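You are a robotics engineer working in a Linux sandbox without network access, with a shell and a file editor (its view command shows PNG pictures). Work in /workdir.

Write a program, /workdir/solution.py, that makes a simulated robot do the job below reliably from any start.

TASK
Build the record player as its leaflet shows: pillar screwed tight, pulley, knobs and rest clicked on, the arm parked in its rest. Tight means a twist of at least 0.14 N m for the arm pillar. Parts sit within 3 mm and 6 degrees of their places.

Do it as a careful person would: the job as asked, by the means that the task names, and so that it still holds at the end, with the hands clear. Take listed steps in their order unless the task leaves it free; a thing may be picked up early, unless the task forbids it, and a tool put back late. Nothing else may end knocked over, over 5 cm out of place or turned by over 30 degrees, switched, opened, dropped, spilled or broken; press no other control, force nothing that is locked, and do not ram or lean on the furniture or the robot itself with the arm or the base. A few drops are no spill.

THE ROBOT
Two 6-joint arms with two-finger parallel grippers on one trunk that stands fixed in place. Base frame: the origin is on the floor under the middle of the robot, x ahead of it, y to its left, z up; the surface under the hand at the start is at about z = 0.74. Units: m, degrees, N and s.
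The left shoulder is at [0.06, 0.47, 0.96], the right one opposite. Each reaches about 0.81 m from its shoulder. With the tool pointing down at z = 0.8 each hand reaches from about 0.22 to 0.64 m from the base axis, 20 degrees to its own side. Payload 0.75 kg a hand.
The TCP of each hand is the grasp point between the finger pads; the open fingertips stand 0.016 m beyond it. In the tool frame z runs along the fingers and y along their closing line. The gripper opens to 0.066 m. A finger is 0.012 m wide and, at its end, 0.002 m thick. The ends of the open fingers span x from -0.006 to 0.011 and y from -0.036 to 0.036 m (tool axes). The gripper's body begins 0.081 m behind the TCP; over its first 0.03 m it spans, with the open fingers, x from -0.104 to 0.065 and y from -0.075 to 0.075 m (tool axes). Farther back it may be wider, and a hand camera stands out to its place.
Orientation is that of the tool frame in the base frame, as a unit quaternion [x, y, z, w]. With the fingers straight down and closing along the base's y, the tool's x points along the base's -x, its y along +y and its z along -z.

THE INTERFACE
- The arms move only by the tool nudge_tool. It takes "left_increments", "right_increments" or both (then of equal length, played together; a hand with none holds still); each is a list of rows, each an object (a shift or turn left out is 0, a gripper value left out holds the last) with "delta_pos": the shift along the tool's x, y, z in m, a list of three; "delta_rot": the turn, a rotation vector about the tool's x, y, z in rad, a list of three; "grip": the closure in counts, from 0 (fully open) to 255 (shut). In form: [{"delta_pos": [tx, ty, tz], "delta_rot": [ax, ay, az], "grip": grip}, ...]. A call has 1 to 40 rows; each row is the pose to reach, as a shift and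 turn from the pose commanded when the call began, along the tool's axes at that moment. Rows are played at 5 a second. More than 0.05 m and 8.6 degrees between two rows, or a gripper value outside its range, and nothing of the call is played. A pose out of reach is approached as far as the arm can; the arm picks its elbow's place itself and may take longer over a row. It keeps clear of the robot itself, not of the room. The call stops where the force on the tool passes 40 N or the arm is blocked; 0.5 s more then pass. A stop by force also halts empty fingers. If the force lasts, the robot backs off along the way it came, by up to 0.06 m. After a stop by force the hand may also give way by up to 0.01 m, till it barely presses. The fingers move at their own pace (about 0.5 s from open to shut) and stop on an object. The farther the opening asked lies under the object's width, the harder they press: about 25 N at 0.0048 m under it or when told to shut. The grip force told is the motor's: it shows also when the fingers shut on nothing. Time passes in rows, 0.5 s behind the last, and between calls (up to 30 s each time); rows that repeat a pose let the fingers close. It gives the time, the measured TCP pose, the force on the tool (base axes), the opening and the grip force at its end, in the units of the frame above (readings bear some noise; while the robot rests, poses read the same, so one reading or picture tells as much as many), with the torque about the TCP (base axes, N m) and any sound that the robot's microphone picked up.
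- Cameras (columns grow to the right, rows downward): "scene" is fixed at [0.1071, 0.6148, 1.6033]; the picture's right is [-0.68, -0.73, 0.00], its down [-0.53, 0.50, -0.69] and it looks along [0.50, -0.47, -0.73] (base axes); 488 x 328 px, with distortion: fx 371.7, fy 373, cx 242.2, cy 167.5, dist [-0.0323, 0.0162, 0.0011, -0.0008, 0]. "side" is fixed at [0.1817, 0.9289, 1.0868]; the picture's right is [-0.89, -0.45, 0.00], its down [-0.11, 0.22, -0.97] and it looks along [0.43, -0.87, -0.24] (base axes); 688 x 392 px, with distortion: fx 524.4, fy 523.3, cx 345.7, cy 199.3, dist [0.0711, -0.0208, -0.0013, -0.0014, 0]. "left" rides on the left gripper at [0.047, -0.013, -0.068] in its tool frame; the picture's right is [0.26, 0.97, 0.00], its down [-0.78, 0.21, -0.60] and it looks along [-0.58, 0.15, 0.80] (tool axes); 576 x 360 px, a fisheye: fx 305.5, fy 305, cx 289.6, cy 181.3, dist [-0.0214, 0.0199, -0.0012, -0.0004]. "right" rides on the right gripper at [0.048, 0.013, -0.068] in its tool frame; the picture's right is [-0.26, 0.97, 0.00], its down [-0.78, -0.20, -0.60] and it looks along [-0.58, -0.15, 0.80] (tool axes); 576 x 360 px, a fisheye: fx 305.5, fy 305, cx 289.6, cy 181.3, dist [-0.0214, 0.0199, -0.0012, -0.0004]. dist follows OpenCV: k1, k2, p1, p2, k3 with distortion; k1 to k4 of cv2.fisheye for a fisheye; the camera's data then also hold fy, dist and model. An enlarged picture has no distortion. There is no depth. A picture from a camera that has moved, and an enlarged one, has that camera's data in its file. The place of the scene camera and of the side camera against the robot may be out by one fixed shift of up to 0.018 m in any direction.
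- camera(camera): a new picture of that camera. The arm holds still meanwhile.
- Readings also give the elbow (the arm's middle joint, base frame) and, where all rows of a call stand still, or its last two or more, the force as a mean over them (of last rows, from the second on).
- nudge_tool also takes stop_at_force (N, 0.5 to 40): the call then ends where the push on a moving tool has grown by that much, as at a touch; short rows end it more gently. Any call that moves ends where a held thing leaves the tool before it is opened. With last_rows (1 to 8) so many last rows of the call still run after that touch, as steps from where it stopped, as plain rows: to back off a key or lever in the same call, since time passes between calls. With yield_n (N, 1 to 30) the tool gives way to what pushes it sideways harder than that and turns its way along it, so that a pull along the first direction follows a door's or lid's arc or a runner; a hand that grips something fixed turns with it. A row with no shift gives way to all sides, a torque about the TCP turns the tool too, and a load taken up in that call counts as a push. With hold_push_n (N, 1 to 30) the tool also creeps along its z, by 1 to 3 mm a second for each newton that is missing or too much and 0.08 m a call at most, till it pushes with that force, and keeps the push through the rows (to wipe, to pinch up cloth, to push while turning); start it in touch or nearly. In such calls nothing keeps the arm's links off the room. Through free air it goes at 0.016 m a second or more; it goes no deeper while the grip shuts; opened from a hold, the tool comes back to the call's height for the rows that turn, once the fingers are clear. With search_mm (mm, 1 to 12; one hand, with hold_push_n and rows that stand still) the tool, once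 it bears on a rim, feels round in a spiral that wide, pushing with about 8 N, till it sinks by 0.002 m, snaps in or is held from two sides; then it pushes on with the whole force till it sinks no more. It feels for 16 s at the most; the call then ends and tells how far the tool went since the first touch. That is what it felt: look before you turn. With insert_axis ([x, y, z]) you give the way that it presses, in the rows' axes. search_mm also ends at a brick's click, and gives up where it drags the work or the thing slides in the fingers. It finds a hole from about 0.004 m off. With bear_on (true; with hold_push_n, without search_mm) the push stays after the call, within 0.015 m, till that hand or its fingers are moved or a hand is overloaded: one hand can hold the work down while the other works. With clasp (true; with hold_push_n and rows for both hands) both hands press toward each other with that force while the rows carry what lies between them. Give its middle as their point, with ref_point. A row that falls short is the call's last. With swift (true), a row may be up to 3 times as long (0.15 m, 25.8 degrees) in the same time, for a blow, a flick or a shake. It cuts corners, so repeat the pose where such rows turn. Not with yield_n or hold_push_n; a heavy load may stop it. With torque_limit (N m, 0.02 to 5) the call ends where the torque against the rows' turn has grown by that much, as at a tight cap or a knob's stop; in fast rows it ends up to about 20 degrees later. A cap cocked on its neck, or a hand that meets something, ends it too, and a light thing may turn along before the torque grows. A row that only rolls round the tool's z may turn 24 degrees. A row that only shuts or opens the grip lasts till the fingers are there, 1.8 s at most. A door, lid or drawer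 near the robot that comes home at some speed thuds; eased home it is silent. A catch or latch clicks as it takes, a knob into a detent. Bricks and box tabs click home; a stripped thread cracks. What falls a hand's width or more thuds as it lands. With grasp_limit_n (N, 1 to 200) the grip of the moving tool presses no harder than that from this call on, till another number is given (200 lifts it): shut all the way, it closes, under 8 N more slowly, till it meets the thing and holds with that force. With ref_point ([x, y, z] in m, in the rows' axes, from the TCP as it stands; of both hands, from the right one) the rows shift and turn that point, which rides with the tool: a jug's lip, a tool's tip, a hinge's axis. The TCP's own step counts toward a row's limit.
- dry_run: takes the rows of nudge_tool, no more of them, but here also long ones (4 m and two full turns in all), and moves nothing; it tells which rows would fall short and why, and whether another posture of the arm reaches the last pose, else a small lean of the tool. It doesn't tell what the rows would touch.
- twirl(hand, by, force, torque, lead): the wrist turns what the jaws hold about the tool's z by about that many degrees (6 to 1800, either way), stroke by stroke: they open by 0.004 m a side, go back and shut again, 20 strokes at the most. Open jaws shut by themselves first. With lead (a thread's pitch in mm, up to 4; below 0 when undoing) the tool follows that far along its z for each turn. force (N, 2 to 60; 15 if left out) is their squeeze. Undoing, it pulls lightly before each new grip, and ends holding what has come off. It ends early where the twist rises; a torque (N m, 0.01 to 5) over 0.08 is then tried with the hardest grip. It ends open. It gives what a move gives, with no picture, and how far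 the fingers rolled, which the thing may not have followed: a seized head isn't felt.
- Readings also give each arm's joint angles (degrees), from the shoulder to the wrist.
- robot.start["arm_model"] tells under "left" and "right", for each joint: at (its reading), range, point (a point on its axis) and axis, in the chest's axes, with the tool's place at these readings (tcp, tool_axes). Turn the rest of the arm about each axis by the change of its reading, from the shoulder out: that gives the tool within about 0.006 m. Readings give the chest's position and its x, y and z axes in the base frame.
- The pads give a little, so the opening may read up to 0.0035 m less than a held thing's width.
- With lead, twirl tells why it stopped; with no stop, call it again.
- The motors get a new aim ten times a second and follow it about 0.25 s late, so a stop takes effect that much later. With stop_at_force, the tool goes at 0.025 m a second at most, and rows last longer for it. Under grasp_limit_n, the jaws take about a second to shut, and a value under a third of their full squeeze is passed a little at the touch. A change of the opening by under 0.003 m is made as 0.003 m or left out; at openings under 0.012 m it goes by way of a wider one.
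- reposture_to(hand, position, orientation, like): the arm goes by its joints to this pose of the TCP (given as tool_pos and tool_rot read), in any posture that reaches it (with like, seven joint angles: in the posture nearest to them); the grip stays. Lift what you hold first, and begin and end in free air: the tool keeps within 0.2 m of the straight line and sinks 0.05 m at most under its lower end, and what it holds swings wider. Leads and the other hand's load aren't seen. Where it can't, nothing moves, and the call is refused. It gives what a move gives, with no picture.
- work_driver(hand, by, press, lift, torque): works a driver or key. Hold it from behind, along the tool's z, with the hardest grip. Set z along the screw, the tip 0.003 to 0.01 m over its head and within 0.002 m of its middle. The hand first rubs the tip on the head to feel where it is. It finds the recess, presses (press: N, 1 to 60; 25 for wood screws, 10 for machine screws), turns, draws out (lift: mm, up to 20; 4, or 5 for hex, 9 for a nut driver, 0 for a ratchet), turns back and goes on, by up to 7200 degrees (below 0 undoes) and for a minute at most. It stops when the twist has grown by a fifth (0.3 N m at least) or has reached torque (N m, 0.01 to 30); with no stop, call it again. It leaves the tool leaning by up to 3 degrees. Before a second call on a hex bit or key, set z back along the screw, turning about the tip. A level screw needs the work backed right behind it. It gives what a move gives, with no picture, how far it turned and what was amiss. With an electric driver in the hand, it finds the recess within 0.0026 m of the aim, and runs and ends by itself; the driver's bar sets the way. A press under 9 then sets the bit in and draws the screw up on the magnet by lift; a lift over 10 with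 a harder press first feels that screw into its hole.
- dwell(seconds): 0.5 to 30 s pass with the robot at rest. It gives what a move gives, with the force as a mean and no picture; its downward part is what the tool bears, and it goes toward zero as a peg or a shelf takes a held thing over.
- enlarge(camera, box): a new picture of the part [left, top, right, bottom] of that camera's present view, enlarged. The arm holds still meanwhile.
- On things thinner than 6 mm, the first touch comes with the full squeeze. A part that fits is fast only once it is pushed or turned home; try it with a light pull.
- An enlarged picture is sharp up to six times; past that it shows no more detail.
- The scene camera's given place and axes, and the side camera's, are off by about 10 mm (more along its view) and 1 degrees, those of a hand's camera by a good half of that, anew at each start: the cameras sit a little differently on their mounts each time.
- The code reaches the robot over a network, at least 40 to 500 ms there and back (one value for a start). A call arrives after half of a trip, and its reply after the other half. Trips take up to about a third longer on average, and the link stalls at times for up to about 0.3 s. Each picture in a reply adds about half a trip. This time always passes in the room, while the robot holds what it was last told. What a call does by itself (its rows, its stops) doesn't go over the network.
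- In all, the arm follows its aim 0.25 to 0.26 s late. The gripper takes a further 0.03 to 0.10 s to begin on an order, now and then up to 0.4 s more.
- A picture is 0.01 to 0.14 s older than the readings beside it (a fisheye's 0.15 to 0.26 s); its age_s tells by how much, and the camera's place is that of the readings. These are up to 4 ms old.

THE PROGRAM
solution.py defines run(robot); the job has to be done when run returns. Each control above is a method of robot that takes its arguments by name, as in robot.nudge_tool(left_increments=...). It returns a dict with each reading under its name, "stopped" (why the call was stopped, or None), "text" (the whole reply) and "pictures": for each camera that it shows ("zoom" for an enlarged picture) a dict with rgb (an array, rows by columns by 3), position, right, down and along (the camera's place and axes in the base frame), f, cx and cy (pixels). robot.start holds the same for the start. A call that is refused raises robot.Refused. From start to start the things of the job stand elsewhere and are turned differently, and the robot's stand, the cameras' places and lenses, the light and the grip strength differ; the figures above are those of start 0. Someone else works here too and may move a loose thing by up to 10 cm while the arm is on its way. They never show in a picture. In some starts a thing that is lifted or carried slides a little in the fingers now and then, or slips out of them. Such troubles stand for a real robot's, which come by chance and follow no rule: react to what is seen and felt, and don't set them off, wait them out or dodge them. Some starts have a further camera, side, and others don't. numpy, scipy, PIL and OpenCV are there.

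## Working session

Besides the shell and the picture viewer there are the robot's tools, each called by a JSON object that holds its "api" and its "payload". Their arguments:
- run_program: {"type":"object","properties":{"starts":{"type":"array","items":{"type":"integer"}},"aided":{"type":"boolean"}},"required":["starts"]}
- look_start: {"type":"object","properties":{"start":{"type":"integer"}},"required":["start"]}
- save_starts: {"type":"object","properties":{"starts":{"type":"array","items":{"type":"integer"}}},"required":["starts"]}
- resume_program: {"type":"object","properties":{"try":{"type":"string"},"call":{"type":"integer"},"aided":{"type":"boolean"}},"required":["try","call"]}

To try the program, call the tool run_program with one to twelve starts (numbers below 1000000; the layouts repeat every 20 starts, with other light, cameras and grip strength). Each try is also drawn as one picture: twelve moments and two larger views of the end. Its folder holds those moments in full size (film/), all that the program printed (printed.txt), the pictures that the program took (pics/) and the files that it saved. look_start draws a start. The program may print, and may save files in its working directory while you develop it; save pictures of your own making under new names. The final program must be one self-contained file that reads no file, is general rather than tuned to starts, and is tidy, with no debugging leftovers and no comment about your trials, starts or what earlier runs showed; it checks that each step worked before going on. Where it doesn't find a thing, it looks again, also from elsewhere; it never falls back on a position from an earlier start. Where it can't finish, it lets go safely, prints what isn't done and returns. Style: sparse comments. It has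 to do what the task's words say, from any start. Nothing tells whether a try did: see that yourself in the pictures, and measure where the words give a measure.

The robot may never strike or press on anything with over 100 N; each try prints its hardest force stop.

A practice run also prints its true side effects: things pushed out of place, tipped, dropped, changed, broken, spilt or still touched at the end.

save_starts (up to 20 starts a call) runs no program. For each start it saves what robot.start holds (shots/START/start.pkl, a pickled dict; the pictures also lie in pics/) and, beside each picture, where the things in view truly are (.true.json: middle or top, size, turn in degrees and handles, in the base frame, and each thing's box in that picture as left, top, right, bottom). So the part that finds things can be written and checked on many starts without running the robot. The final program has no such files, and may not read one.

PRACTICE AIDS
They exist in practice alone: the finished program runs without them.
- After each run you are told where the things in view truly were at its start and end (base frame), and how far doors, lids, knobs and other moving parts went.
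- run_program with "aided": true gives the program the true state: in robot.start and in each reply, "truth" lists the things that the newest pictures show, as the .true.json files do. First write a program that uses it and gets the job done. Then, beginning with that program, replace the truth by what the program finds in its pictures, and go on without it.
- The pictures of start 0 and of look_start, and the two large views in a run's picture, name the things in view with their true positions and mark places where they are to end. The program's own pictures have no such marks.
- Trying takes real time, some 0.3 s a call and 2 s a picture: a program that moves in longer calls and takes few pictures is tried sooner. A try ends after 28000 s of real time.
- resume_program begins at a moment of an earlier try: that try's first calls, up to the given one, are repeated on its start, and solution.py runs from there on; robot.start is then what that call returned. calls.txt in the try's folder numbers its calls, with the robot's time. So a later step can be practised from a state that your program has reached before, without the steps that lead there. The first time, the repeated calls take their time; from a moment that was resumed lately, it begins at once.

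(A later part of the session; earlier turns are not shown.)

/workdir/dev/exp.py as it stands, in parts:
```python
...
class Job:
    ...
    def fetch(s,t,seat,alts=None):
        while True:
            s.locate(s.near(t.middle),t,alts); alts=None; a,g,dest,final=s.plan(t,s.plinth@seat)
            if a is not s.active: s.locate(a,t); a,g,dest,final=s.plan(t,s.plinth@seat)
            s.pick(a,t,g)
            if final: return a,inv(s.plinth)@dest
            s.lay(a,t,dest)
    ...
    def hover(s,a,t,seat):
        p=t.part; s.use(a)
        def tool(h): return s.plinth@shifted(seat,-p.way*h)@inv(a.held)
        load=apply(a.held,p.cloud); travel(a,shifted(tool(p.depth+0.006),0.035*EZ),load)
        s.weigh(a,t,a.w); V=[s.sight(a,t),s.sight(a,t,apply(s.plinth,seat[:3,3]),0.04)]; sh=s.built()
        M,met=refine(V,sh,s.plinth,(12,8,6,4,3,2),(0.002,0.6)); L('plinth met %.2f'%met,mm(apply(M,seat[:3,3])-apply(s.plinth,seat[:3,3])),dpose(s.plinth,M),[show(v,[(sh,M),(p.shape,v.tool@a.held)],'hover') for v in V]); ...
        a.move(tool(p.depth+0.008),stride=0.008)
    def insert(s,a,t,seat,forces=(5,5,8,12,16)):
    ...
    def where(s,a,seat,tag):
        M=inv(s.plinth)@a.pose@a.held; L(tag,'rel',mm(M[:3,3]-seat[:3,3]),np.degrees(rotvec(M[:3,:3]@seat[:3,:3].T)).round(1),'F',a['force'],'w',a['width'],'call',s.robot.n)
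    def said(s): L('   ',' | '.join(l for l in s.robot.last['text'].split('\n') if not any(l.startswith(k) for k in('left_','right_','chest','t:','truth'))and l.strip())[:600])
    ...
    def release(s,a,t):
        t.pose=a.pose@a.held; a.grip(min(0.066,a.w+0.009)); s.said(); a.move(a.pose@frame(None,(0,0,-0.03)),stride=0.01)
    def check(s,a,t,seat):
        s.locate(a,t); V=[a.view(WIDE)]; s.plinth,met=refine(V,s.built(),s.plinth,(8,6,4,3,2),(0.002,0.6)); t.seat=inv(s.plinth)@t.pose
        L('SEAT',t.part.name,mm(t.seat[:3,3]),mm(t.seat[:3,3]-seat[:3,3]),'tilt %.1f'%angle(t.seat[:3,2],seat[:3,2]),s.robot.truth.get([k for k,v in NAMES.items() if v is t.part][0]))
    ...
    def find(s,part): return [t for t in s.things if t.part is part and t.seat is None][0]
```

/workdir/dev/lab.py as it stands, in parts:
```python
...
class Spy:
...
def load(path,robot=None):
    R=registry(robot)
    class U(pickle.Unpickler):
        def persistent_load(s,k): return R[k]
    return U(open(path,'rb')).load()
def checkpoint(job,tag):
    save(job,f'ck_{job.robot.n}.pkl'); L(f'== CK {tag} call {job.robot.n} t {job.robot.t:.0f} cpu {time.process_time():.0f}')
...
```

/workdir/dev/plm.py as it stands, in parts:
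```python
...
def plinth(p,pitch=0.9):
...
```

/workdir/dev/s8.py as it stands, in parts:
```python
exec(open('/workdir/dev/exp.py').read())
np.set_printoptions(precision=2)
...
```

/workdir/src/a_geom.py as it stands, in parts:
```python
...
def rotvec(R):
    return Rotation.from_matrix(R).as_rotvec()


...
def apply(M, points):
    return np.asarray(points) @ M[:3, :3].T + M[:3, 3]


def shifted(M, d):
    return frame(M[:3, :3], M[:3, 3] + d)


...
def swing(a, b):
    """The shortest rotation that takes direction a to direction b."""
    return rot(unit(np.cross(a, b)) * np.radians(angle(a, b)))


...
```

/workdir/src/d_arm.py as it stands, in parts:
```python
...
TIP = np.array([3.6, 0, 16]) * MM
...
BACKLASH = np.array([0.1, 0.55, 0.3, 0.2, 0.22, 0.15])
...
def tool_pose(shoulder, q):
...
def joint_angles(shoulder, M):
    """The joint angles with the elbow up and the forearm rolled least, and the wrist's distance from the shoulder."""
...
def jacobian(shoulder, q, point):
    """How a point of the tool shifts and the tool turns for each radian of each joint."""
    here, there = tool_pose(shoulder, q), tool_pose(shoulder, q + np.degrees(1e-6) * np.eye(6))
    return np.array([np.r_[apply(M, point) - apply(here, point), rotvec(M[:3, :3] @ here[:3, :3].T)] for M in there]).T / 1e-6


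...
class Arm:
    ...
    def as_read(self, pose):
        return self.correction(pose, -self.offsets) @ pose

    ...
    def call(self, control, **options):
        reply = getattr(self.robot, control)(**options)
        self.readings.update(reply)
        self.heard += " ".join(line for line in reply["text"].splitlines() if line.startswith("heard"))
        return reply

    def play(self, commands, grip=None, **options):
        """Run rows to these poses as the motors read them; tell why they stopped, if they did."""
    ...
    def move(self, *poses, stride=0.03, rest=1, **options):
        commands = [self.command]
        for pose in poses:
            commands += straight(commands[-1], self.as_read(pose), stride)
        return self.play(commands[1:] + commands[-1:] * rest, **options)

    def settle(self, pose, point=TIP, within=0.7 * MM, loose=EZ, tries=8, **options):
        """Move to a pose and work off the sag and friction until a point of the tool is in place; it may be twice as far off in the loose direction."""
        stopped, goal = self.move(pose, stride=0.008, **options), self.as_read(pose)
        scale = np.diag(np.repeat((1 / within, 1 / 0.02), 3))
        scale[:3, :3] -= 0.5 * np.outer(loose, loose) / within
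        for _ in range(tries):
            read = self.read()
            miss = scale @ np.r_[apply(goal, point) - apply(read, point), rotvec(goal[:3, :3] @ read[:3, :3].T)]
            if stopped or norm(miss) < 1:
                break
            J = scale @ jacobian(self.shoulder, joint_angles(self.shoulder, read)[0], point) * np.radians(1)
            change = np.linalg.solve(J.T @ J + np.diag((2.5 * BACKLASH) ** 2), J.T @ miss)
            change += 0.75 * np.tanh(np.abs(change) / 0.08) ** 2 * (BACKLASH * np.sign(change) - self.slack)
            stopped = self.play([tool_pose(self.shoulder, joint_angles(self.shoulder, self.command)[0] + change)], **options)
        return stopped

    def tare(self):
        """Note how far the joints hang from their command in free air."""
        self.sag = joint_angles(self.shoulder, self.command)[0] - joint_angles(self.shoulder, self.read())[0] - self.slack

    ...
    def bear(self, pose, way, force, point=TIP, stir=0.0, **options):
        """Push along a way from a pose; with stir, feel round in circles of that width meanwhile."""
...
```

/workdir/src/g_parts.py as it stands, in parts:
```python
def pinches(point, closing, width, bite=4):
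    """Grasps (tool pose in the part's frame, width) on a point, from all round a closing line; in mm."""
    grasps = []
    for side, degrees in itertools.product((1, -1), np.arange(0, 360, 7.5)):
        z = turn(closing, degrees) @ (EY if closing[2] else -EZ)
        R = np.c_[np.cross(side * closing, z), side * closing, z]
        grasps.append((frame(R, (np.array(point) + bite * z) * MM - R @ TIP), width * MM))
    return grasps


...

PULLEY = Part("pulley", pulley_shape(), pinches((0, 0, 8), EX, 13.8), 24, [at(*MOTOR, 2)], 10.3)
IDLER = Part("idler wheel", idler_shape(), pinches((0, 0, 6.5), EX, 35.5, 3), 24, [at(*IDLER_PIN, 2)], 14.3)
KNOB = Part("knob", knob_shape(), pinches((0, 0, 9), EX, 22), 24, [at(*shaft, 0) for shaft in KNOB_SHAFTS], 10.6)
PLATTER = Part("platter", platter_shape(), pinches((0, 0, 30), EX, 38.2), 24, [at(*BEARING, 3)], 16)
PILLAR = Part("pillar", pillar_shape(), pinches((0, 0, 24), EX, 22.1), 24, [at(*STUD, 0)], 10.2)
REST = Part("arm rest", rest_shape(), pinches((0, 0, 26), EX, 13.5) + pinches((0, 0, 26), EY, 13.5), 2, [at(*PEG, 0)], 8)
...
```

```bash
cd /workdir; cat dev/exp.py; cat dev/tx.py dev/top.py; cat mont.py
```

```text
exec(open('/workdir/dev/lab.py').read())
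np.set_printoptions(precision=3)
NAMES={'motor pulley':PULLEY,'idler wheel':IDLER,'control knob':KNOB,'turntable platter':PLATTER,'arm pillar':PILLAR,'arm rest':REST,'tone arm':TONE_ARM,'balance weight':WEIGHT,'pickup head':HEAD}
BODY=body_cloud(0.04); OPEN=np.vstack([finger_cloud(0.066),body_cloud(0.066)])
def park_pose(arm): return frame(turn(EZ,-20*arm.sign)@DOWN,(0.33,0.42*arm.sign,1.0))
class Thing:
    def __init__(s,part,pose): s.part,s.pose,s.seat=part,pose,None
    @property
    def middle(s): return apply(s.pose,s.part.middle)
class Job:
    def __init__(s,robot):
        s.robot=robot; R=dict(robot.start); s.arms={k:Arm(robot,k,R) for k in('left','right')}; s.things=[]; s.active=None
        for t in layout(start_no()):
            if t['name']=='player plinth': s.plinth=frame(turn(EZ,t['yaw']),(*t['centre'][:2],PLATE))
            if t['name']=='green work board': s.board=frame(turn(EZ,t['yaw']),(*t['centre'][:2],BOARD))
            if t['name'] in NAMES:
                p=NAMES[t['name']]; R=turn(EZ,t['yaw'])@turn(EX,t['tilt']); s.things.append(Thing(p,frame(R,t['centre']-R@p.middle)))
        s.slab=Shape(); s.slab.block((-430,430),(-165,165),(-10,0),'green')
    def calibrate(s):
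        for a in s.arms.values(): travel(a,park_pose(a),grip=FULL_OPENING)
        plinths=[s.plinth]; S=[]; seats={}
        for a in s.arms.values():
            V=[]
            for k,(wy,wt,d) in enumerate([(0,20,0.33),(-60,30,0.27),(-120,10,0.3),(60,30,0.27),(120,10,0.3),(0,0,0.26)]):
                P,tilt,yaw=viewpoints(a,plinths[0][:3,3],d)
                cost=a.strain(P)*3+((yaw-wy)/30)**2+((tilt-wt)/20)**2+np.where(lowest(P,OPEN)>0.85,0,np.inf)
                if not np.isfinite(cost.min()): continue
                travel(a,P[cost.argmin()]); v=a.view(WIDE); V.append(v)
                if k==0: a.seat_error,met=fit_fingers(a,V); seats[a]=a.seat_error; a.place(v)
                M,met=fit_plinth(v,plinths[0],0.06 if k<2 else 0.03); L(a.side,k,'met %.2f'%met)
                if met>0.58:
                    if not S: plinths=[M]
                    S.append((a,v,inv(v.pose)@M,0)); plinths=solve_offsets(S,plinths,seats)
            seats[a],met=fit_fingers(a,V); L('fingers',mm(seats[a]),met)
            plinths=solve_offsets(S,plinths,seats); travel(a,park_pose(a))
        d=plinths[0]@inv(s.plinth); s.plinth=plinths[0]; s.board=shifted(s.board,(0,0,s.plinth[2,3]-PLATE))
        L('plinth',dpose(np.eye(4),s.plinth))
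    def use(s,a):
        if s.active not in(None,a): travel(s.active,park_pose(s.active))
        s.active=a
    def relief(s,without=None): return Relief([(s.slab,s.board),(PLINTH,s.plinth)]+[(t.part.shape,t.pose) for t in s.things if t is not without])
    def standpoints(s,a,point,distance,without,count=2):
        relief=s.relief(without); P,tilt,yaw=viewpoints(a,point,distance); eye=(P@a.mount)[:,:3,3]; ray=unit(eye-point)
        line=point+ray[:,None]*np.arange(0.012,0.12,0.004)[:,None]
        cost=a.strain(P)+(ray[:,2]-0.85)**2*20+(yaw/150)**2+np.where(relief.clearance(P,OPEN,0.02)>0.025,0,np.inf)+3*((line[...,2]-relief.under(line,0.004)).min(1)<0)
        pair=cost[:,None]+cost+np.maximum(0,ray@ray.T-0.72)*12+((yaw[:,None]-yaw)/200)**2
        i,j=np.unravel_index(pair.argmin(),pair.shape); return [P[i],P[j]]
    def locate(s,a,t,alts=None):
        s.use(a); V=[]; p=t.part
        for P in s.standpoints(a,t.middle,0.13+1.5*p.radius,t):
            travel(a,P,grip=FULL_OPENING); v=a.zoom(t.middle,p.radius+0.022); V.append(v)
        best=(None,-1)
        for M in alts or [t.pose]:
            fits=[search(v,p.shape,M,0.02) for v in V]; c=[apply(f,p.middle) for f in fits]
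            rays=[unit(x-v.pose[:3,3]) for x,v in zip(c,V)]; Q=[np.eye(3)-np.outer(r,r) for r in rays]
            x=np.linalg.solve(sum(Q),sum(q@y for q,y in zip(Q,c)))
            r=refine(V,p.shape,frame(M[:3,:3],x-M[:3,:3]@p.middle),(14,10,8,6,4,3),(0.01,8))
            if r[1]>best[1]: best=r
        L('locate',p.name,'met %.2f'%best[1],dpose(t.pose,best[0]),[show(v,[(p.shape,best[0])],p.name) for v in V]); t.pose=best[0]; return best[1]
    def costs(s,a,part,poses,relief,gap=0.004):
        P=(poses[:,None]@part.spins)[:,:,None]@part.grasps; cost=np.full(P.shape[:3],np.inf); k=(P[...,2,2]<-0.2)&(np.abs(P[...,2,1])<0.75)
        cost[k]=a.strain(P[k])+2*(1+P[k][:,2,2])+0.1*(a.joints(P[k])[0][:,5]/90)**2
        for w in np.unique(part.widths):
            k=np.isfinite(cost)&(part.widths==w)
            fine=relief.clearance(P[k],finger_cloud(w+2*gap),0.002); coarse=relief.clearance(P[k],body_cloud(w+2*gap),0.009)
            cost[k]+=np.where((fine>0.001)&(coarse>0.004),np.maximum(0,1-coarse/0.02)+np.maximum(0,1-fine/0.003),np.inf)
        return cost.min(1),cost.argmin(1)
    def spots(s,part,relief):
        pts=np.array([(x,y,0) for x in np.arange(0.25,0.55,0.02) for y in np.arange(-0.4,0.41,0.02)]); r=part.radius+0.03
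        pts[:,2]=relief.under(pts); ring=pts[:,None]+r*np.array([turn(EZ,a)@EX for a in range(0,360,30)])
        ok=(np.abs(relief.under(ring)-pts[:,2:]).max(1)<0.001)&(relief.under(pts,r)<pts[:,2]+0.001)&(pts[:,2]<s.board[2,3]+0.001); pts=pts[ok]
        return [pts[norm(pts[:,:2]-w,axis=1).argmin()] for w in((0.3,0),(0.36,0.25),(0.36,-0.25),(0.3,-0.4),(0.3,0.4))]
    def plan(s,t,goal):
        p=t.part; relief=s.relief(t); t0=time.process_time()
        stages=[frame(turn(EZ,yaw),x)@lay for x in s.spots(p,relief) for lay in p.lays for yaw in (range(0,360//len(p.spins),15) if abs(lay[2,2])>0.9 else range(0,360,15))]
        poses=np.array([t.pose,goal]+stages); arms=list(s.arms.values()); C,S=(np.stack(x,1) for x in zip(*[s.costs(a,p,poses,relief) for a in arms]))
        lean=np.array([angle(g[:3,2],goal[:3,:3].T@-s.plinth[:3,2]) for g in p.grasps]); C[1]+=(lean/20)**2+np.where((lean>3)&(p is PILLAR),np.inf,0)
        V=np.full(len(poses),np.inf); V[1]=0
        for _ in range(2):
            best=(C+V[:,None,None]).min(0); V[2:]=np.minimum(V[2:],(C[2:]+best).min((1,2))+1.5)
        total=C[0]+(C+V[:,None,None]); total[0]=np.inf; k,i,g=np.unravel_index(total.argmin(),total.shape); a=arms[i]
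        assert np.isfinite(total.min())
        t.pose=t.pose@p.spins[S[0,i,g]]; dest=poses[k]@p.spins[S[k,i,g]]
        L('plan',p.name,a.side,'goal' if k==1 else 'stage %s'%dest[:3,3],'cost %.2f %.2f %.2f'%(C[0,i,g],C[k,i,g],V[k]),'tilt %.0f %.0f'%(angle((t.pose@p.grasps[g])[:3,2],-EZ),angle((dest@p.grasps[g])[:3,2],-EZ)),a.joints(t.pose@p.grasps[g])[0].round(),a.joints(dest@p.grasps[g])[0].round(),'%.1fs'%(time.process_time()-t0))
        return a,g,dest,k==1
    def near(s,x): return min(s.arms.values(),key=lambda a:norm(a.shoulder-x))
    def fetch(s,t,seat,alts=None):
        while True:
            s.locate(s.near(t.middle),t,alts); alts=None; a,g,dest,final=s.plan(t,s.plinth@seat)
            if a is not s.active: s.locate(a,t); a,g,dest,final=s.plan(t,s.plinth@seat)
            s.pick(a,t,g)
            if final: return a,inv(s.plinth)@dest
            s.lay(a,t,dest)
    def lay(s,a,t,dest):
        load=apply(a.held,t.part.cloud); P=dest@inv(a.held); travel(a,shifted(P,0.015*EZ),load); a.settle(shifted(P,0.006*EZ),within=0.0015); a.tare()
        for i in range(6):
            z=a.pose[2,3]; a.bear(shifted(P,(z-P[2,3]-0.003)*EZ),-EZ,1); L('  lay',mm(a.pose[2,3]-P[2,3]),a['force'])
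            if z-a.pose[2,3]<0.001: break
        s.release(a,t)
    def drag(s,goal):
        part=Part('plinth',PLINTH,sum([pinches((*BEARING,9),turn(EZ,h)@EX,16.4) for h in range(0,180,10)],[]),1,[np.eye(4)],0)
        for it in range(12):
            d=np.r_[goal-s.plinth[:2,3],0]; best=None
            if norm(d)<0.012: return
            d=unit(d)*min(norm(d),0.07)
            for a in s.arms.values():
                P=s.plinth@part.grasps; Q=P.copy(); Q[:,:3,3]+=d; cost=a.strain(P)+a.strain(Q)+2*(1+P[:,2,2])+1-(P[:,:3,1]@unit(d))**2+0.3*(a is not s.active)+np.where(P[:,2,2]<-0.7,0,np.inf)+np.where(s.relief().clearance(P,finger_cloud(0.026),0.002)>0.001,0,np.inf)
                g=cost.argmin()
                if best is None or cost[g]<best[0]: best=(cost[g],a,P[g])
            c,a,P=best; s.use(a); L('drag',a.side,'%.2f tilt %.0f along %.0f'%(c,angle(P[:3,2],-EZ),angle(P[:3,1],d)))
            travel(a,P@frame(None,(0,0,-0.03)),grip=0.028); a.settle(P,within=0.001); a.tare(); a.grip(0); a.grip(0); P=a.pose; held=inv(P)@s.plinth; way=unit(d)
            for i in range(14):
                gone=(a.pose[:3,3]-P[:3,3])@way
                if gone>norm(d)-0.004 or a['width']<0.0155: break
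                st=a.bear(shifted(a.pose,way*0.01),unit(way+0.3*EZ),min(6+i,10)); t=s.robot.truth.get('player plinth')[0]; L('  ',i,st,mm(a.pose[:3,3]-P[:3,3]),a['force'],a['width'])
                if st: break
            a.bear(a.pose,np.zeros(3),0); s.plinth=a.pose@held; a.grip(0.028); a.move(a.pose@frame(None,(0,0,-0.04))); s.replinth(a)
    def replinth(s,a):
        P,tilt,yaw=viewpoints(a,s.plinth[:3,3],0.28); cost=a.strain(P)*3+(yaw/60)**2+((tilt-15)/20)**2+np.where(lowest(P,OPEN)>0.85,0,np.inf)
        travel(a,P[cost.argmin()],grip=0.066); v=a.view(WIDE); M,met=fit_plinth(v,s.plinth,0.04); t=s.robot.truth.get('player plinth')[0]
        L('replinth %.2f'%met,dpose(s.plinth,M),t['centre'],t['yaw'],t['tilt'],t['foot_top_z'],'tilt %.1f'%angle(M[:3,2],EZ),show(v,[(PLINTH,M)])); s.plinth=M
    def pick(s,a,t,g):
        s.use(a); p=t.part; Gp,w=p.grasps[g],p.widths[g]; back=frame(None,(0,0,-0.028))
        travel(a,t.pose@Gp@back,grip=min(0.066,w+0.03)); a.settle(t.pose@Gp@back,within=0.002)
        v=a.zoom(t.middle,p.radius+0.008); M,met=refine([v],p.shape,search(v,p.shape,t.pose,0.005),(14,10,8,6,4),(0.0015,2),anchor=t.pose)
        L('pregrasp met %.2f'%met,dpose(t.pose,M),show(v,[(p.shape,M)],'pre')); t.pose=M
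        a.grip(min(0.066,w+0.012)); st=a.settle(t.pose@Gp); L('at grasp',st,dpose(t.pose@Gp,a.pose))
        wd=a.grip(0); a.grip(0); a.held=inv(a.pose)@t.pose; L('width',wd,a['width'],w,a['gripper_force'],dpose(t.pose@Gp,a.pose))
        a.move(shifted(a.aim,0.035*EZ),stride=0.01); s.weigh(a,t,w)
    def weigh(s,a,t,w):
        p=t.part; M0=a.pose@a.held; v=a.zoom(apply(M0,p.middle),p.radius+0.008); v.blockers=[(x,v.tool,0.0005) for x in finger_solids(w)]
        M0=v.tool@a.held; M,met=refine([v],p.shape,search(v,p.shape,M0,0.003),(14,10,8,6,4),(0.001,4),anchor=M0); a.held=inv(v.tool)@M; a.w=w
        L('held met %.2f'%met,dpose(M0,M),'mid',mm(apply(a.held,p.middle)),'w',a['width'],show(v,[(p.shape,M),(finger_edges(w),v.tool)],'held')); return met
    def built(s):
        sh=Shape().add(PLINTH,np.eye(4))
        for t in s.things:
            if t.seat is not None: sh.add(t.part.shape,t.seat)
        return sh
    def sight(s,a,t=None,point=None,radius=0.06):
        v=a.view(WIDE) if point is None else a.zoom(point,radius)
        if t: v.blockers=[(x,v.tool,0.0005) for x in finger_solids(a.w)]+[(x,v.tool@a.held,0.0005) for x in t.part.shape.solids]
        return v
    def hover(s,a,t,seat):
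        p=t.part; s.use(a)
        def tool(h): return s.plinth@shifted(seat,-p.way*h)@inv(a.held)
        load=apply(a.held,p.cloud); travel(a,shifted(tool(p.depth+0.006),0.035*EZ),load)
        s.weigh(a,t,a.w); V=[s.sight(a,t),s.sight(a,t,apply(s.plinth,seat[:3,3]),0.04)]; sh=s.built()
        M,met=refine(V,sh,s.plinth,(12,8,6,4,3,2),(0.002,0.6)); L('plinth met %.2f'%met,mm(apply(M,seat[:3,3])-apply(s.plinth,seat[:3,3])),dpose(s.plinth,M),[show(v,[(sh,M),(p.shape,v.tool@a.held)],'hover') for v in V]); s.plinth=M
        a.move(tool(p.depth+0.008),stride=0.008)
    def insert(s,a,t,seat,forces=(5,5,8,12,16)):
        p=t.part; way=s.plinth[:3,:3]@p.way; home=s.plinth@seat@inv(a.held); point=a.held[:3,3]; a.heard=''
        def left(): return (apply(home,point)-apply(a.pose,point))@way
        a.settle(shifted(home,-way*(p.depth+0.0025)),point,0.0005,way); a.tare(); s.where(a,seat,'hover')
        a.bear(shifted(home,-way*(p.depth-0.004)),way,0,point); s.where(a,seat,'  in')
        if left()>p.depth-0.003: a.bear(shifted(home,-way*(left()-0.002)),way,3,point,stir=0.0015); s.where(a,seat,'  stir')
        for f in forces:
            for k in range(5):
                l=left(); a.bear(shifted(a.pose,way*min(0.003,max(l,0))),way,f,point); s.where(a,seat,'  push %d %s'%(f,a.heard))
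                if l-left()<0.0015: break
            if 'snap' in a.heard or left()<0.0005: break
        a.bear(a.pose,0*way,0,point)
    def where(s,a,seat,tag):
        M=inv(s.plinth)@a.pose@a.held; L(tag,'rel',mm(M[:3,3]-seat[:3,3]),np.degrees(rotvec(M[:3,:3]@seat[:3,:3].T)).round(1),'F',a['force'],'w',a['width'],'call',s.robot.n)
    def said(s): L('   ',' | '.join(l for l in s.robot.last['text'].split('\n') if not any(l.startswith(k) for k in('left_','right_','chest','t:','truth'))and l.strip())[:600])
    def press(s,a,t,seat,force,search=None,rows=5,**kw):
        axis=a.aim[:3,:3].T@s.plinth[:3,:3]@t.part.way
        o=dict(hold_push_n=force,insert_axis=axis.tolist(),**kw)
        if search: o['search_mm']=search
        t0=s.robot.t; a.play([a.command]*rows,**o); a.command=a.read(); s.said(); s.where(a,seat,'pressed %s %.1fs'%(force,s.robot.t-t0))
    def release(s,a,t):
        t.pose=a.pose@a.held; a.grip(min(0.066,a.w+0.009)); s.said(); a.move(a.pose@frame(None,(0,0,-0.03)),stride=0.01)
    def check(s,a,t,seat):
        s.locate(a,t); V=[a.view(WIDE)]; s.plinth,met=refine(V,s.built(),s.plinth,(8,6,4,3,2),(0.002,0.6)); t.seat=inv(s.plinth)@t.pose
        L('SEAT',t.part.name,mm(t.seat[:3,3]),mm(t.seat[:3,3]-seat[:3,3]),'tilt %.1f'%angle(t.seat[:3,2],seat[:3,2]),s.robot.truth.get([k for k,v in NAMES.items() if v is t.part][0]))
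    def alts(s,t):
        M=t.pose; c=t.middle; p=t.part
        if p is REST: Rs=[turn(EZ,h)@M[:3,:3]@turn(EZ,r) for h in(0,90,180,270) for r in(0,90)]
        elif p is WEIGHT: Rs=[turn(EZ,h)@M[:3,:3] for h in(0,90)]
        elif p in(HEAD,TONE_ARM): Rs=[turn(EZ,h)@M[:3,:3] for h in(0,180)]
        else: return None
        return [frame(R,c-R@p.middle) for R in Rs]
    def find(s,part): return [t for t in s.things if t.part is part and t.seat is None][0]
import sys,re
run,a,b=sys.argv[1],int(sys.argv[2]),int(sys.argv[3]); side=sys.argv[4] if len(sys.argv)>4 else None
for blk in open(f'/workdir/runs/{run}/texts.txt').read().split('--- ')[1:]:
    ls=blk.strip().split('\n'); n=int(ls[0].split()[0])
    if not a<=n<=b: continue
    s=side or ('right' if 'right' in ls[0] else 'left'); d={l.split(':')[0]:l.split(':',1)[1].strip() for l in ls[1:] if ':' in l}
    extra=[l for l in ls[1:] if not re.match(r'(left_|right_|chest|t:|truth|(left|right) joints allow)',l)]
    print(re.sub(r"_increments|'|nudge_tool",'',ls[0])[:60],d.get('t'),*[d.get(s+'_'+k,'') for k in('tool_pos','joint angles','force','width')],' '.join(extra)[:200])
exec(open('/workdir/dev/dv.py').read())
from collections import defaultdict
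def layout(i):
    seen={}
    for f in glob.glob(f'/workdir/shots/{i}/pics/*.true.json'):
        for t in json.load(open(f))['things']: seen[(t['name'],tuple(t['centre']))]=t
    return list(seen.values())
if __name__=='__main__':
    ims=[]
    for i in range(20):
        im=np.full((250,520,3),255,np.uint8)
        px=lambda p:(int(260-p[1]*400),int(250-(p[0]-0.22)*400))
        for t in sorted(layout(i),key=lambda t:-t['size'][0]*t['size'][1]):
            c=np.array(t['centre']); n=t['name']; R=turn(EZ,t['yaw'])[:2,:2]; s=np.array(t['size'][:2])/2
            col={'green work board':(150,220,150),'player plinth':(200,170,120),'turntable platter':(120,120,120),'idler wheel':(255,0,0),'control knob':(220,180,0),'motor pulley':(255,120,0),'arm pillar':(0,0,0),'arm rest':(0,0,200),'tone arm':(0,170,200),'balance weight':(160,0,160),'pickup head':(255,0,120)}.get(n,(200,200,255))
            if n in('turntable platter','idler wheel','control knob','motor pulley','arm pillar'): cv2.circle(im,px(c),int(s.max()*400),col,-1)
            else:
                cv2.fillPoly(im,[np.array([px(c[:2]+R@(s*k)) for k in((1,1),(1,-1),(-1,-1),(-1,1))])],col)
                if n=='player plinth':
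                    cv2.line(im,px(c[:2]+R@(s*(1,-1))),px(c[:2]+R@(s*(-1,-1))),(0,0,0),2); cv2.circle(im,px(c[:2]+R@(0.0803,0.055)),3,(0,0,0),-1)
        cv2.putText(im,str(i),(3,18),0,0.6,(0,0,0),2); ims.append(im)
    sheet(ims,3)
import sys
from PIL import Image, ImageDraw
def mont(files,out,cols=3,scale=1.0):
    ims=[Image.open(f).convert('RGB') for f in files]
    w=int(max(i.size[0] for i in ims)*scale);h=int(max(i.size[1] for i in ims)*scale)
    rows=(len(ims)+cols-1)//cols
    M=Image.new('RGB',(cols*w,rows*h))
    for i,(im,f) in enumerate(zip(ims,files)):
        if scale!=1: im=im.resize((int(im.size[0]*scale),int(im.size[1]*scale)),Image.LANCZOS)
        ImageDraw.Draw(im).text((2,2),f.split('/')[-1][:-4],fill=(255,255,0))
        M.paste(im,((i%cols)*w,(i//cols)*h))
    M.save(out)
if __name__=='__main__':
    mont(sys.argv[3:],'/workdir/pics/m.png',int(sys.argv[1]),float(sys.argv[2]))
```

View /workdir/start0/pics/000_scene.png

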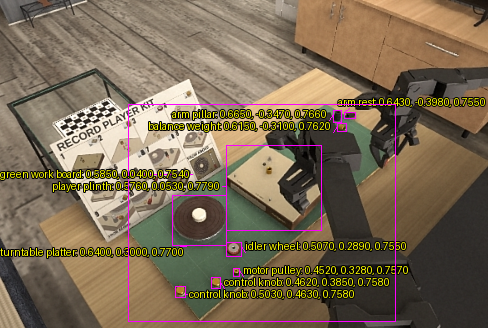

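```bash
cd /workdir; python dev/top.py; cat runs/011_start0/log.txt | tail -60; ls runs/011_start0 | head -80
```

```text
plan knob left goal cost 0.00 0.00 0.00 tilt 1 3 [-14.  31. 104.   5.  46.   4.] [-48.  53.  52.   6.  74.   3.] 0.1s
pregrasp met 0.88 [-0.1  0.3 -0.7] [ 0.3 -0.3 -0. ] 24
at grasp None [0.5 0.4 0.2] [ 0.   0.  -0.3]
width 0.0211 0.0211 0.022 25.1 [-0.1  0.7 -0.2] [ 0.   0.  -0.3]
held met 0.87 [-1.1  0.   0.1] [-0.  -0.3  0. ] mid [ 3.6  0.5 12.8] w 0.0211 25
held met 0.84 [-0.   0.  -0.1] [-0.1  0.   0. ] mid [ 3.6  0.5 12.9] w 0.0211 26
plinth met 0.72 [-0.4  0.6 -0.3] [ 0.5 -0.5  0.9] [ 0.3 -0.4 -0. ] [27, 28]
== CK hover call 224 t 390 cpu 15
hover rel [ 0.1 -0.2 13.6] [ 0.1 -0.   0. ] F [-1.   1.2 -0.4] w 0.0211 call 229
  in rel [-2.1  1.1 11.6] [0.2 0.8 0. ] F [-2.9  2.8  8. ] w 0.0211 call 230
  stir rel [-2.   1.  11.5] [0.  0.5 0.1] F [ 1.9 -0.5 11. ] w 0.0211 call 231
  push 5  rel [-2.3  1.3 11.4] [0.  0.6 0.1] F [-3.4  2.8 10.6] w 0.0211 call 232
  push 5  rel [-2.4  1.4 11.4] [0.  0.6 0.1] F [-4.6  5.  12.5] w 0.0211 call 233
  push 8  rel [-3.5  2.2 10.7] [0.2 0.9 0.1] F [-0.8  0.5 13.2] w 0.0211 call 234
  push 12  rel [-4.9  3.3  8.5] [0.4 1.2 0.1] F [-1.4  0.7 14.2] w 0.0211 call 235
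  push 12  rel [-5.   4.6  5. ] [0.5 1.1 0.3] F [-0.8  0.6 13.5] w 0.0211 call 236
  push 12  rel [-4.9  4.7  4.6] [0.5 1.  0.4] F [-1.4  1.9 16.4] w 0.0211 call 237
  push 16  rel [-5.1  4.8  4.6] [0.5 1.  0.6] F [-7.3  7.2 22.2] w 0.0211 call 238
    left joints allow a turn about the tool's z of: [170.0, -170.0]
locate knob met 0.20 [-0.6 -0.9 -4.8] [-2.5  2.   0. ] [29, 30]
SEAT knob [-109.8  -72.3   -0.1] [-5.   3.5 -0.1] tilt 2.6 [{'name': 'control knob', 'centre': [0.455, 0.06, 0.808], 'size': [0.022, 0.022, 0.017], 'yaw': -177.0, 'tilt': 41, 'foot_top_z': [0.791, 0.824]}, {'name': 'control knob', 'centre': [0.502, 0.463, 0.758], 'size': [0.022, 0.022, 0.017], 'yaw': 14.0, 'tilt': 0, 'foot_top_z': [0.75, 0.767]}]
== CK done call 246 t 424 cpu 16
locate knob met 0.87 [ 3.6 -4.8  5.6] [ 0.2 -0.5 -0. ] [31, 32]
plan knob left goal cost 0.00 0.00 0.00 tilt 1 3 [-3. 36. 95.  5. 50. -4.] [-58.  34.  90.   7.  55.   7.] 0.1s
pregrasp met 0.88 [ 1.   0.9 -0.5] [ 0.1 -0.2  0. ] 33
at grasp None [-0.1 -0.2 -0.5] [ 0.   0.1 -0.2]
width 0.0204 0.0204 0.022 24.9 [-2.2 -0.4 -1.9] [-0.1 -0.2  0.1]
held met 0.85 [ 0.1 -2.8  1.8] [-0.   0.2 -0. ] mid [ 3.   0.5 12.9] w 0.0204 34
held met 0.86 [-0.  -0.3 -0.5] [-1.2 -0.1 -0. ] mid [ 2.9  0.5 13.4] w 0.0204 35
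plinth met 0.68 [-0.5 -1.  -0.3] [ 0.2  1.  -0.1] [0.1 0.2 0.1] [36, 37]
== CK hover call 271 t 464 cpu 17
hover rel [-0.  -0.3 12.7] [-0.3  0.2 -0.3] F [ 0.9 -0.2 -0.7] w 0.0204 call 280
  in rel [-0.6  0.7  9.6] [0.3 0.4 0.1] F [-1.8  2.8  6.9] w 0.0204 call 281
  stir rel [ 0.4 -0.   3.5] [ 0.2 -0.   0.4] F [ 0.7 -0.2  0. ] w 0.0204 call 282
  push 5  rel [-0.   0.3  2. ] [0.3 0.1 0.4] F [-0.3  0.9  9.3] w 0.0204 call 283
  push 5  rel [-0.2  0.2  2. ] [0.4 0.3 0.4] F [-2.1  2.5 10.8] w 0.0204 call 284
  push 5 heard: snap rel [0.  0.2 0.8] [0.5 0.2 0.5] F [-0.8  2.4 13.4] w 0.0204 call 285
    left joints allow a turn about the tool's z of: [170.0, -180.0]
locate knob met 0.87 [0.2 0.4 0.8] [ 0.6 -0.4 -0. ] [38, 39]
SEAT knob [ 30.1 -75.8   1.4] [-0.  -0.   1.4] tilt 0.0 [{'name': 'control knob', 'centre': [0.455, 0.06, 0.808], 'size': [0.022, 0.022, 0.017], 'yaw': -177.0, 'tilt': 41, 'foot_top_z': [0.791, 0.824]}, {'name': 'control knob', 'centre': [0.317, 0.083, 0.795], 'size': [0.022, 0.022, 0.017], 'yaw': -50.0, 'tilt': 3, 'foot_top_z': [0.786, 0.805]}]
== CK done call 293 t 495 cpu 17
locate platter met 0.84 [4.7 5.  5.6] [0.6 0.1 0. ] [40, 41]
plan platter left goal cost 0.24 0.17 0.00 tilt 8 10 [-18.  61.  41.   5.  71.  -5.] [-58.  47.  61.   5.  64.   8.] 0.1s
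pregrasp met 0.93 [ 0.6 -0.3  0. ] [-0.2 -0.1  0. ] 42
at grasp None [-0.3  0.4 -0.6] [ 0.2 -0.4 -0.1]
width 0.0372 0.0372 0.038200000000000005 25.0 [-0.3 -0.6 -0.3] [ 0.3 -0.3 -0.1]
held met 0.89 [-0.2 -0.6 -0.1] [-1.2 -0.   0. ] mid [ 5.1  0.5 22.2] w 0.0372 43
held met 0.89 [-0.1  0.1  0.1] [0.  0.1 0. ] mid [ 5.2  0.5 22.1] w 0.0372 44
plinth met 0.00 [0. 0. 0.] [-0. -0.  0.] [-0.  0.  0.] [45, 46]
== CK hover call 312 t 528 cpu 18
hover rel [-1.5  0.2 18.2] [ 0.3  0.1 -0.3] F [-0.8  2.1 -3.9] w 0.0372 call 321
  in rel [-2.6 -0.4 14.1] [ 0.1  0.5 -0. ] F [-0.2  0.2 -2.4] w 0.0372 call 322
  stir rel [ 0.7 -0.8  9.3] [-0.3 -0.1  0.4] F [-0.4  2.6 -2. ] w 0.0372 call 323
  push 5  rel [ 0.1 -1.5  5.1] [-0.6 -0.   0.4] F [ 1.3 -0.3 -0.7] w 0.037 call 324
  push 5  rel [ 0.2 -1.8  1.3] [-0.6 -0.1  0.4] F [ 1.  -1.4 -1. ] w 0.037 call 325
  push 5  rel [ 0.1 -1.4  0.1] [-0.6  0.   0.4] F [ 0.8 -2.6  0.9] w 0.037 call 326
    left joints allow a turn about the tool's z of: [160.0, -180.0]
locate platter met 0.80 [-0.2 -1.4  0.1] [-0.4  0.4 -0. ] [47, 48]
SEAT platter [-39.9   5.1   2.9] [-0.1  0.1 -0.1] tilt 0.1 [{'name': 'turntable platter', 'centre': [0.375, -0.007, 0.812], 'size': [0.151, 0.151, 0.04], 'yaw': -144.0, 'tilt': 3, 'foot_top_z': [0.787, 0.838]}]
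== CK done call 334 t 560 cpu 18
calls.txt
ck_111.pkl
ck_131.pkl
ck_154.pkl
ck_179.pkl
ck_202.pkl
ck_224.pkl
ck_246.pkl
ck_271.pkl
ck_28.pkl
ck_293.pkl
ck_312.pkl
ck_334.pkl
film
film.png
log.txt
pics
printed.txt
solution.py
texts.txt
v_000.jpg
v_001.jpg
v_002.jpg
v_003.jpg
v_004.jpg
v_005.jpg
v_006.jpg
v_007.jpg
v_008.jpg
v_009.jpg
v_010.jpg
v_011.jpg
v_012.jpg
v_013.jpg
v_014.jpg
v_015.jpg
v_016.jpg
v_017.jpg
v_018.jpg
v_019.jpg
v_020.jpg
v_021.jpg
v_022.jpg
v_023.jpg
v_024.jpg
v_025.jpg
v_026.jpg
v_027.jpg
v_028.jpg
v_029.jpg
v_030.jpg
v_031.jpg
v_032.jpg
v_033.jpg
v_034.jpg
v_035.jpg
v_036.jpg
v_037.jpg
v_038.jpg
v_039.jpg
v_040.jpg
v_041.jpg
v_042.jpg
v_043.jpg
v_044.jpg
v_045.jpg
v_046.jpg
v_047.jpg
v_048.jpg
```

View /workdir/pics/m.png

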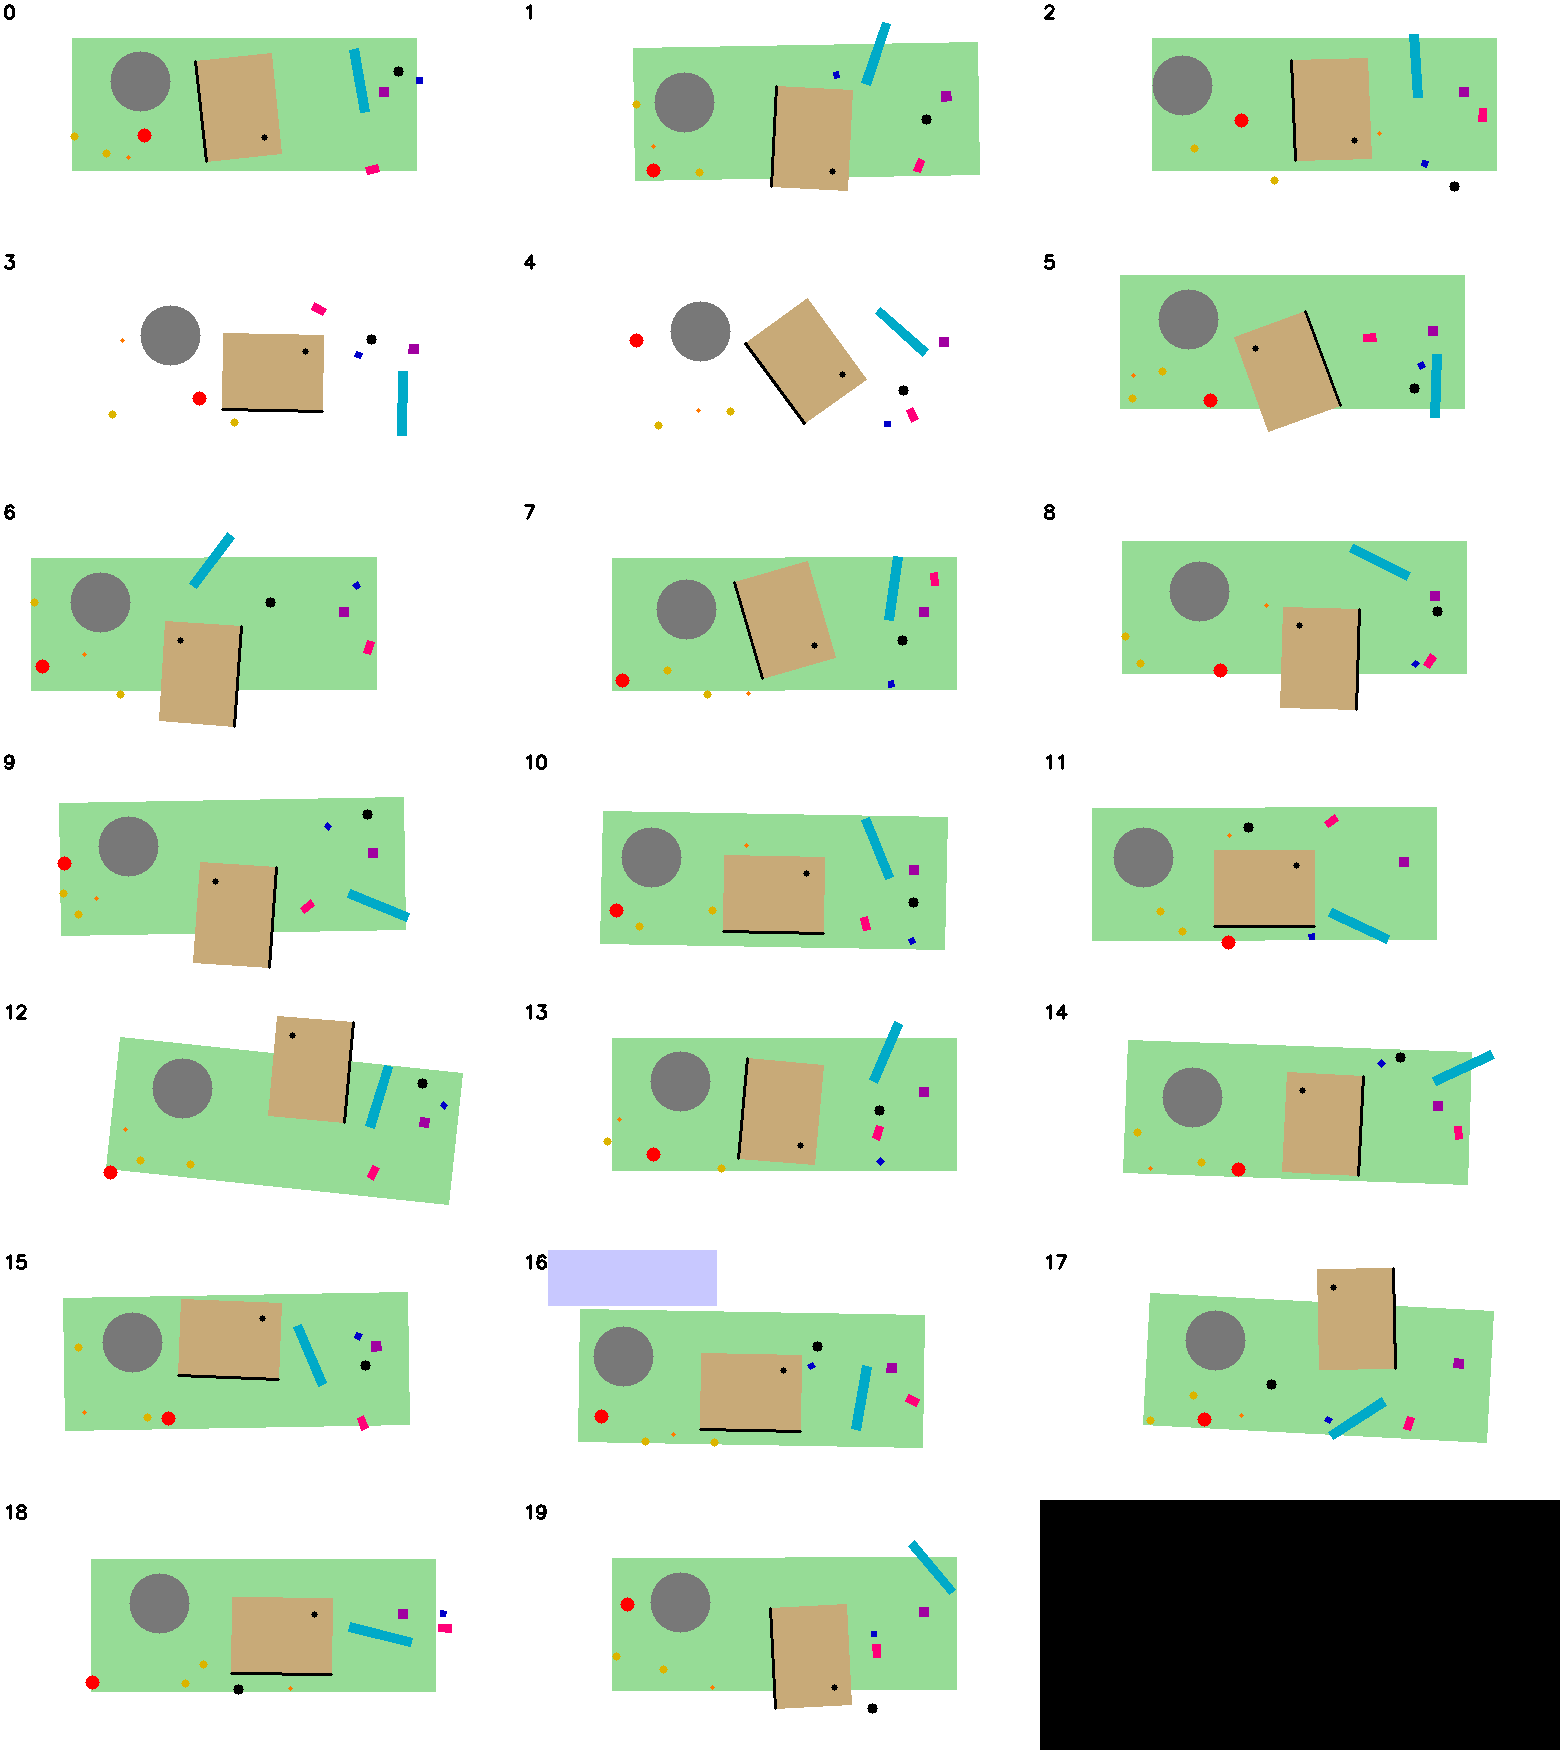

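```bash
cd /workdir; python - <<'E'
import re
p='src/d_arm.py'; s=open(p).read()
old=s[s.index("    def settle("):s.index("    def tare(")]
new='''    def correct(self, pose, point, within, loose, **options):
        """One step that takes a point of the tool to where it is at a pose, allowing for the joints' friction."""
        read, goal = self.read(), self.as_read(pose)
        scale = np.diag(np.repeat((1 / within, 1 / 0.02), 3))
        scale[:3, :3] -= 0.5 * np.outer(loose, loose) / within
        miss = scale @ np.r_[apply(goal, point) - apply(read, point), rotvec(goal[:3, :3] @ read[:3, :3].T)]
        if norm(miss) < 1:
            return "there"
        J = scale @ jacobian(self.shoulder, joint_angles(self.shoulder, read)[0], point) * np.radians(1)
        change = np.linalg.solve(J.T @ J + np.diag((2.5 * BACKLASH) ** 2), J.T @ miss)
        change += 0.75 * np.tanh(np.abs(change) / 0.08) ** 2 * (BACKLASH * np.sign(change) - self.slack)
        return self.play([tool_pose(self.shoulder, joint_angles(self.shoulder, self.command)[0] + change)], **options)

    def settle(self, pose, point=TIP, within=0.7 * MM, loose=EZ, tries=8, **options):
        """Move to a pose and work off the sag and friction until a point of the tool is in place; it may be twice as far off in the loose direction."""
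        stopped = self.move(pose, stride=0.008, **options)
        for _ in range(tries):
            stopped = stopped or self.correct(pose, point, within, loose, **options)
        return None if stopped == "there" else stopped

    def feed(self, pose, way, point=TIP, stride=2 * MM, log=None):
        """Creep up to a pose along a way, keeping to that line; tell whether nothing held the tool back."""
        def left():
            return (apply(pose, point) - apply(self.pose, point)) @ way

        stalls = 0
        while left() > 0.6 * MM and stalls < 2:
            before = left()
            asked = before if before < 1.4 * stride else stride
            self.correct(shifted(pose, -way * (before - asked)), point, 0.25 * MM, 0 * way)
            stalls = stalls + 1 if before - left() < 0.3 * asked else 0
            if log:
                log()
        return stalls < 2

'''
s=s.replace(old,new); open(p,'w').write(s)
p='src/g_parts.py'; s=open(p).read()
s=s.replace("def pinches(point, closing, width, bite=4):","def pinches(point, closing, width, bite=4, tip=TIP):").replace("- R @ TIP), width","- R @ tip), width")
s=s.replace("pinches((0, 0, 24), EX, 22.1)","pinches((0, 0, 24), EX, 22.1, 7, TIP * EZ)").replace("at(*IDLER_PIN, 2)], 14.3","at(*IDLER_PIN, 4)], 12.3").replace("at(*MOTOR, 2)], 10.3","at(*MOTOR, 2.8)], 9.5").replace("at(*shaft, 0) for shaft in KNOB_SHAFTS], 10.6","at(*shaft, 0.9) for shaft in KNOB_SHAFTS], 9.7").replace("at(*BEARING, 3)], 16","at(*BEARING, 3)], 13.3")
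open(p,'w').write(s)
p='dev/exp.py'; s=open(p).read()
old=s[s.index("    def insert("):s.index("    def where(")]
new='''    def insert(s,a,t,seat,forces=(5,5,8,12,16)):
        p=t.part; way=s.plinth[:3,:3]@p.way; home=s.plinth@seat@inv(a.held); point=a.held[:3,3]; a.heard=''
        def left(): return (apply(home,point)-apply(a.pose,point))@way
        for d in [(0,0),(1,0),(-0.5,0.87),(-0.5,-0.87)]:
            aim=shifted(home,swing(EZ,way if way[2]>0 else -way)@(*d,0)*0.0012)
            a.settle(shifted(aim,-way*(p.depth+0.007)),point,0.0008,way); a.tare(); s.where(a,seat,'hover')
            a.feed(shifted(aim,-way*(p.depth-0.0035)),way,point,log=lambda:s.where(a,seat,'  feed'))
            if left()>p.depth-0.0025: a.bear(shifted(aim,-way*(left()-0.001)),way,2,point,stir=0.0015); s.where(a,seat,'  stir')
            if left()<p.depth-0.0025 or len(forces)==1: break
        else: return False
        for f in forces:
            for k in range(9):
                l=left(); a.bear(shifted(a.pose,way*min(0.003,max(l,0))),way,f,point); s.where(a,seat,'  push %d %s'%(f,a.heard))
                if l-left()<0.0015: break
            if 'snap' in a.heard or left()<0.0005: break
        a.bear(a.pose,0*way,0,point); return True
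'''
s=s.replace(old,new)
s+='''
def resume(robot,run,n):
    spy=Spy(robot,n); j=load(f'/workdir/runs/{run}/ck_{n}.pkl',spy); return spy,j
'''
open(p,'w').write(s)
E
cat > solution.py <<'E'
exec(open('/workdir/dev/exp.py').read())
def run(robot):
    robot,j=resume(robot,'011_start0',334)
    t=j.find(PILLAR); a,seat=j.fetch(t,PILLAR.seats[0]); j.hover(a,t,seat); checkpoint(j,'hover'); j.insert(a,t,seat,(3,)); checkpoint(j,'on stud')
    for i in range(3):
        r=a.call('twirl',hand=a.side,by=720,lead=1.25,torque=0.2); j.said(); a.command=a.read(); j.where(a,seat,'twirled'); checkpoint(j,'twirled')
        if 'twist' in r['text']: break
    j.release(a,t); j.check(a,t,seat); checkpoint(j,'done')
E
```

```text
(no output)
```

{"api": "resume_program", "payload": {"try": "011_start0", "call": 334, "aided": true}}

```text
start 0: the program ran to its end; ended at 841 s after 82 calls; force stops 0; side effects: none; picture: runs/012_start0/film.png
truly, at the start (base frame, m): player plinth middle [0.576, 0.053, 0.779], turned -174.0 degrees; idler wheel middle [0.507, 0.289, 0.755], turned 61.0 degrees; turntable platter middle [0.64, 0.3, 0.77], turned -90.0 degrees; tone arm middle [0.643, -0.248, 0.764], turned 100.0 degrees; balance weight middle [0.615, -0.31, 0.762], turned -90.0 degrees; pickup head middle [0.421, -0.281, 0.759], turned -164.0 degrees; motor pulley middle [0.452, 0.328, 0.757], turned 115.0 degrees; arm pillar middle [0.665, -0.347, 0.766], turned 151.0 degrees; arm rest middle [0.643, -0.398, 0.755], turned -90.0 degrees; control knob middle [0.462, 0.385, 0.758], turned -155.0 degrees; control knob middle [0.503, 0.463, 0.758], turned 14.0 degrees; green work board middle [0.585, 0.04, 0.754], turned -90.0 degrees
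truly, at the end (base frame, m): player plinth middle [0.337, 0.001, 0.775], turned 174.0 degrees; idler wheel middle [0.401, -0.053, 0.799], turned 127.0 degrees; turntable platter middle [0.374, -0.008, 0.812], turned -143.0 degrees; tone arm middle [0.642, -0.249, 0.764], turned 100.0 degrees; balance weight middle [0.614, -0.31, 0.762], turned -90.0 degrees; pickup head middle [0.42, -0.281, 0.759], turned -164.0 degrees; motor pulley middle [0.404, -0.028, 0.801], turned 61.0 degrees; arm pillar middle [0.25, -0.045, 0.8], turned 70.0 degrees; arm rest middle [0.642, -0.4, 0.754], turned -90.0 degrees; control knob middle [0.45, 0.059, 0.807], turned -179.0 degrees; control knob middle [0.314, 0.08, 0.795], turned -49.0 degrees; green work board middle [0.584, 0.04, 0.754], turned -90.0 degrees
```

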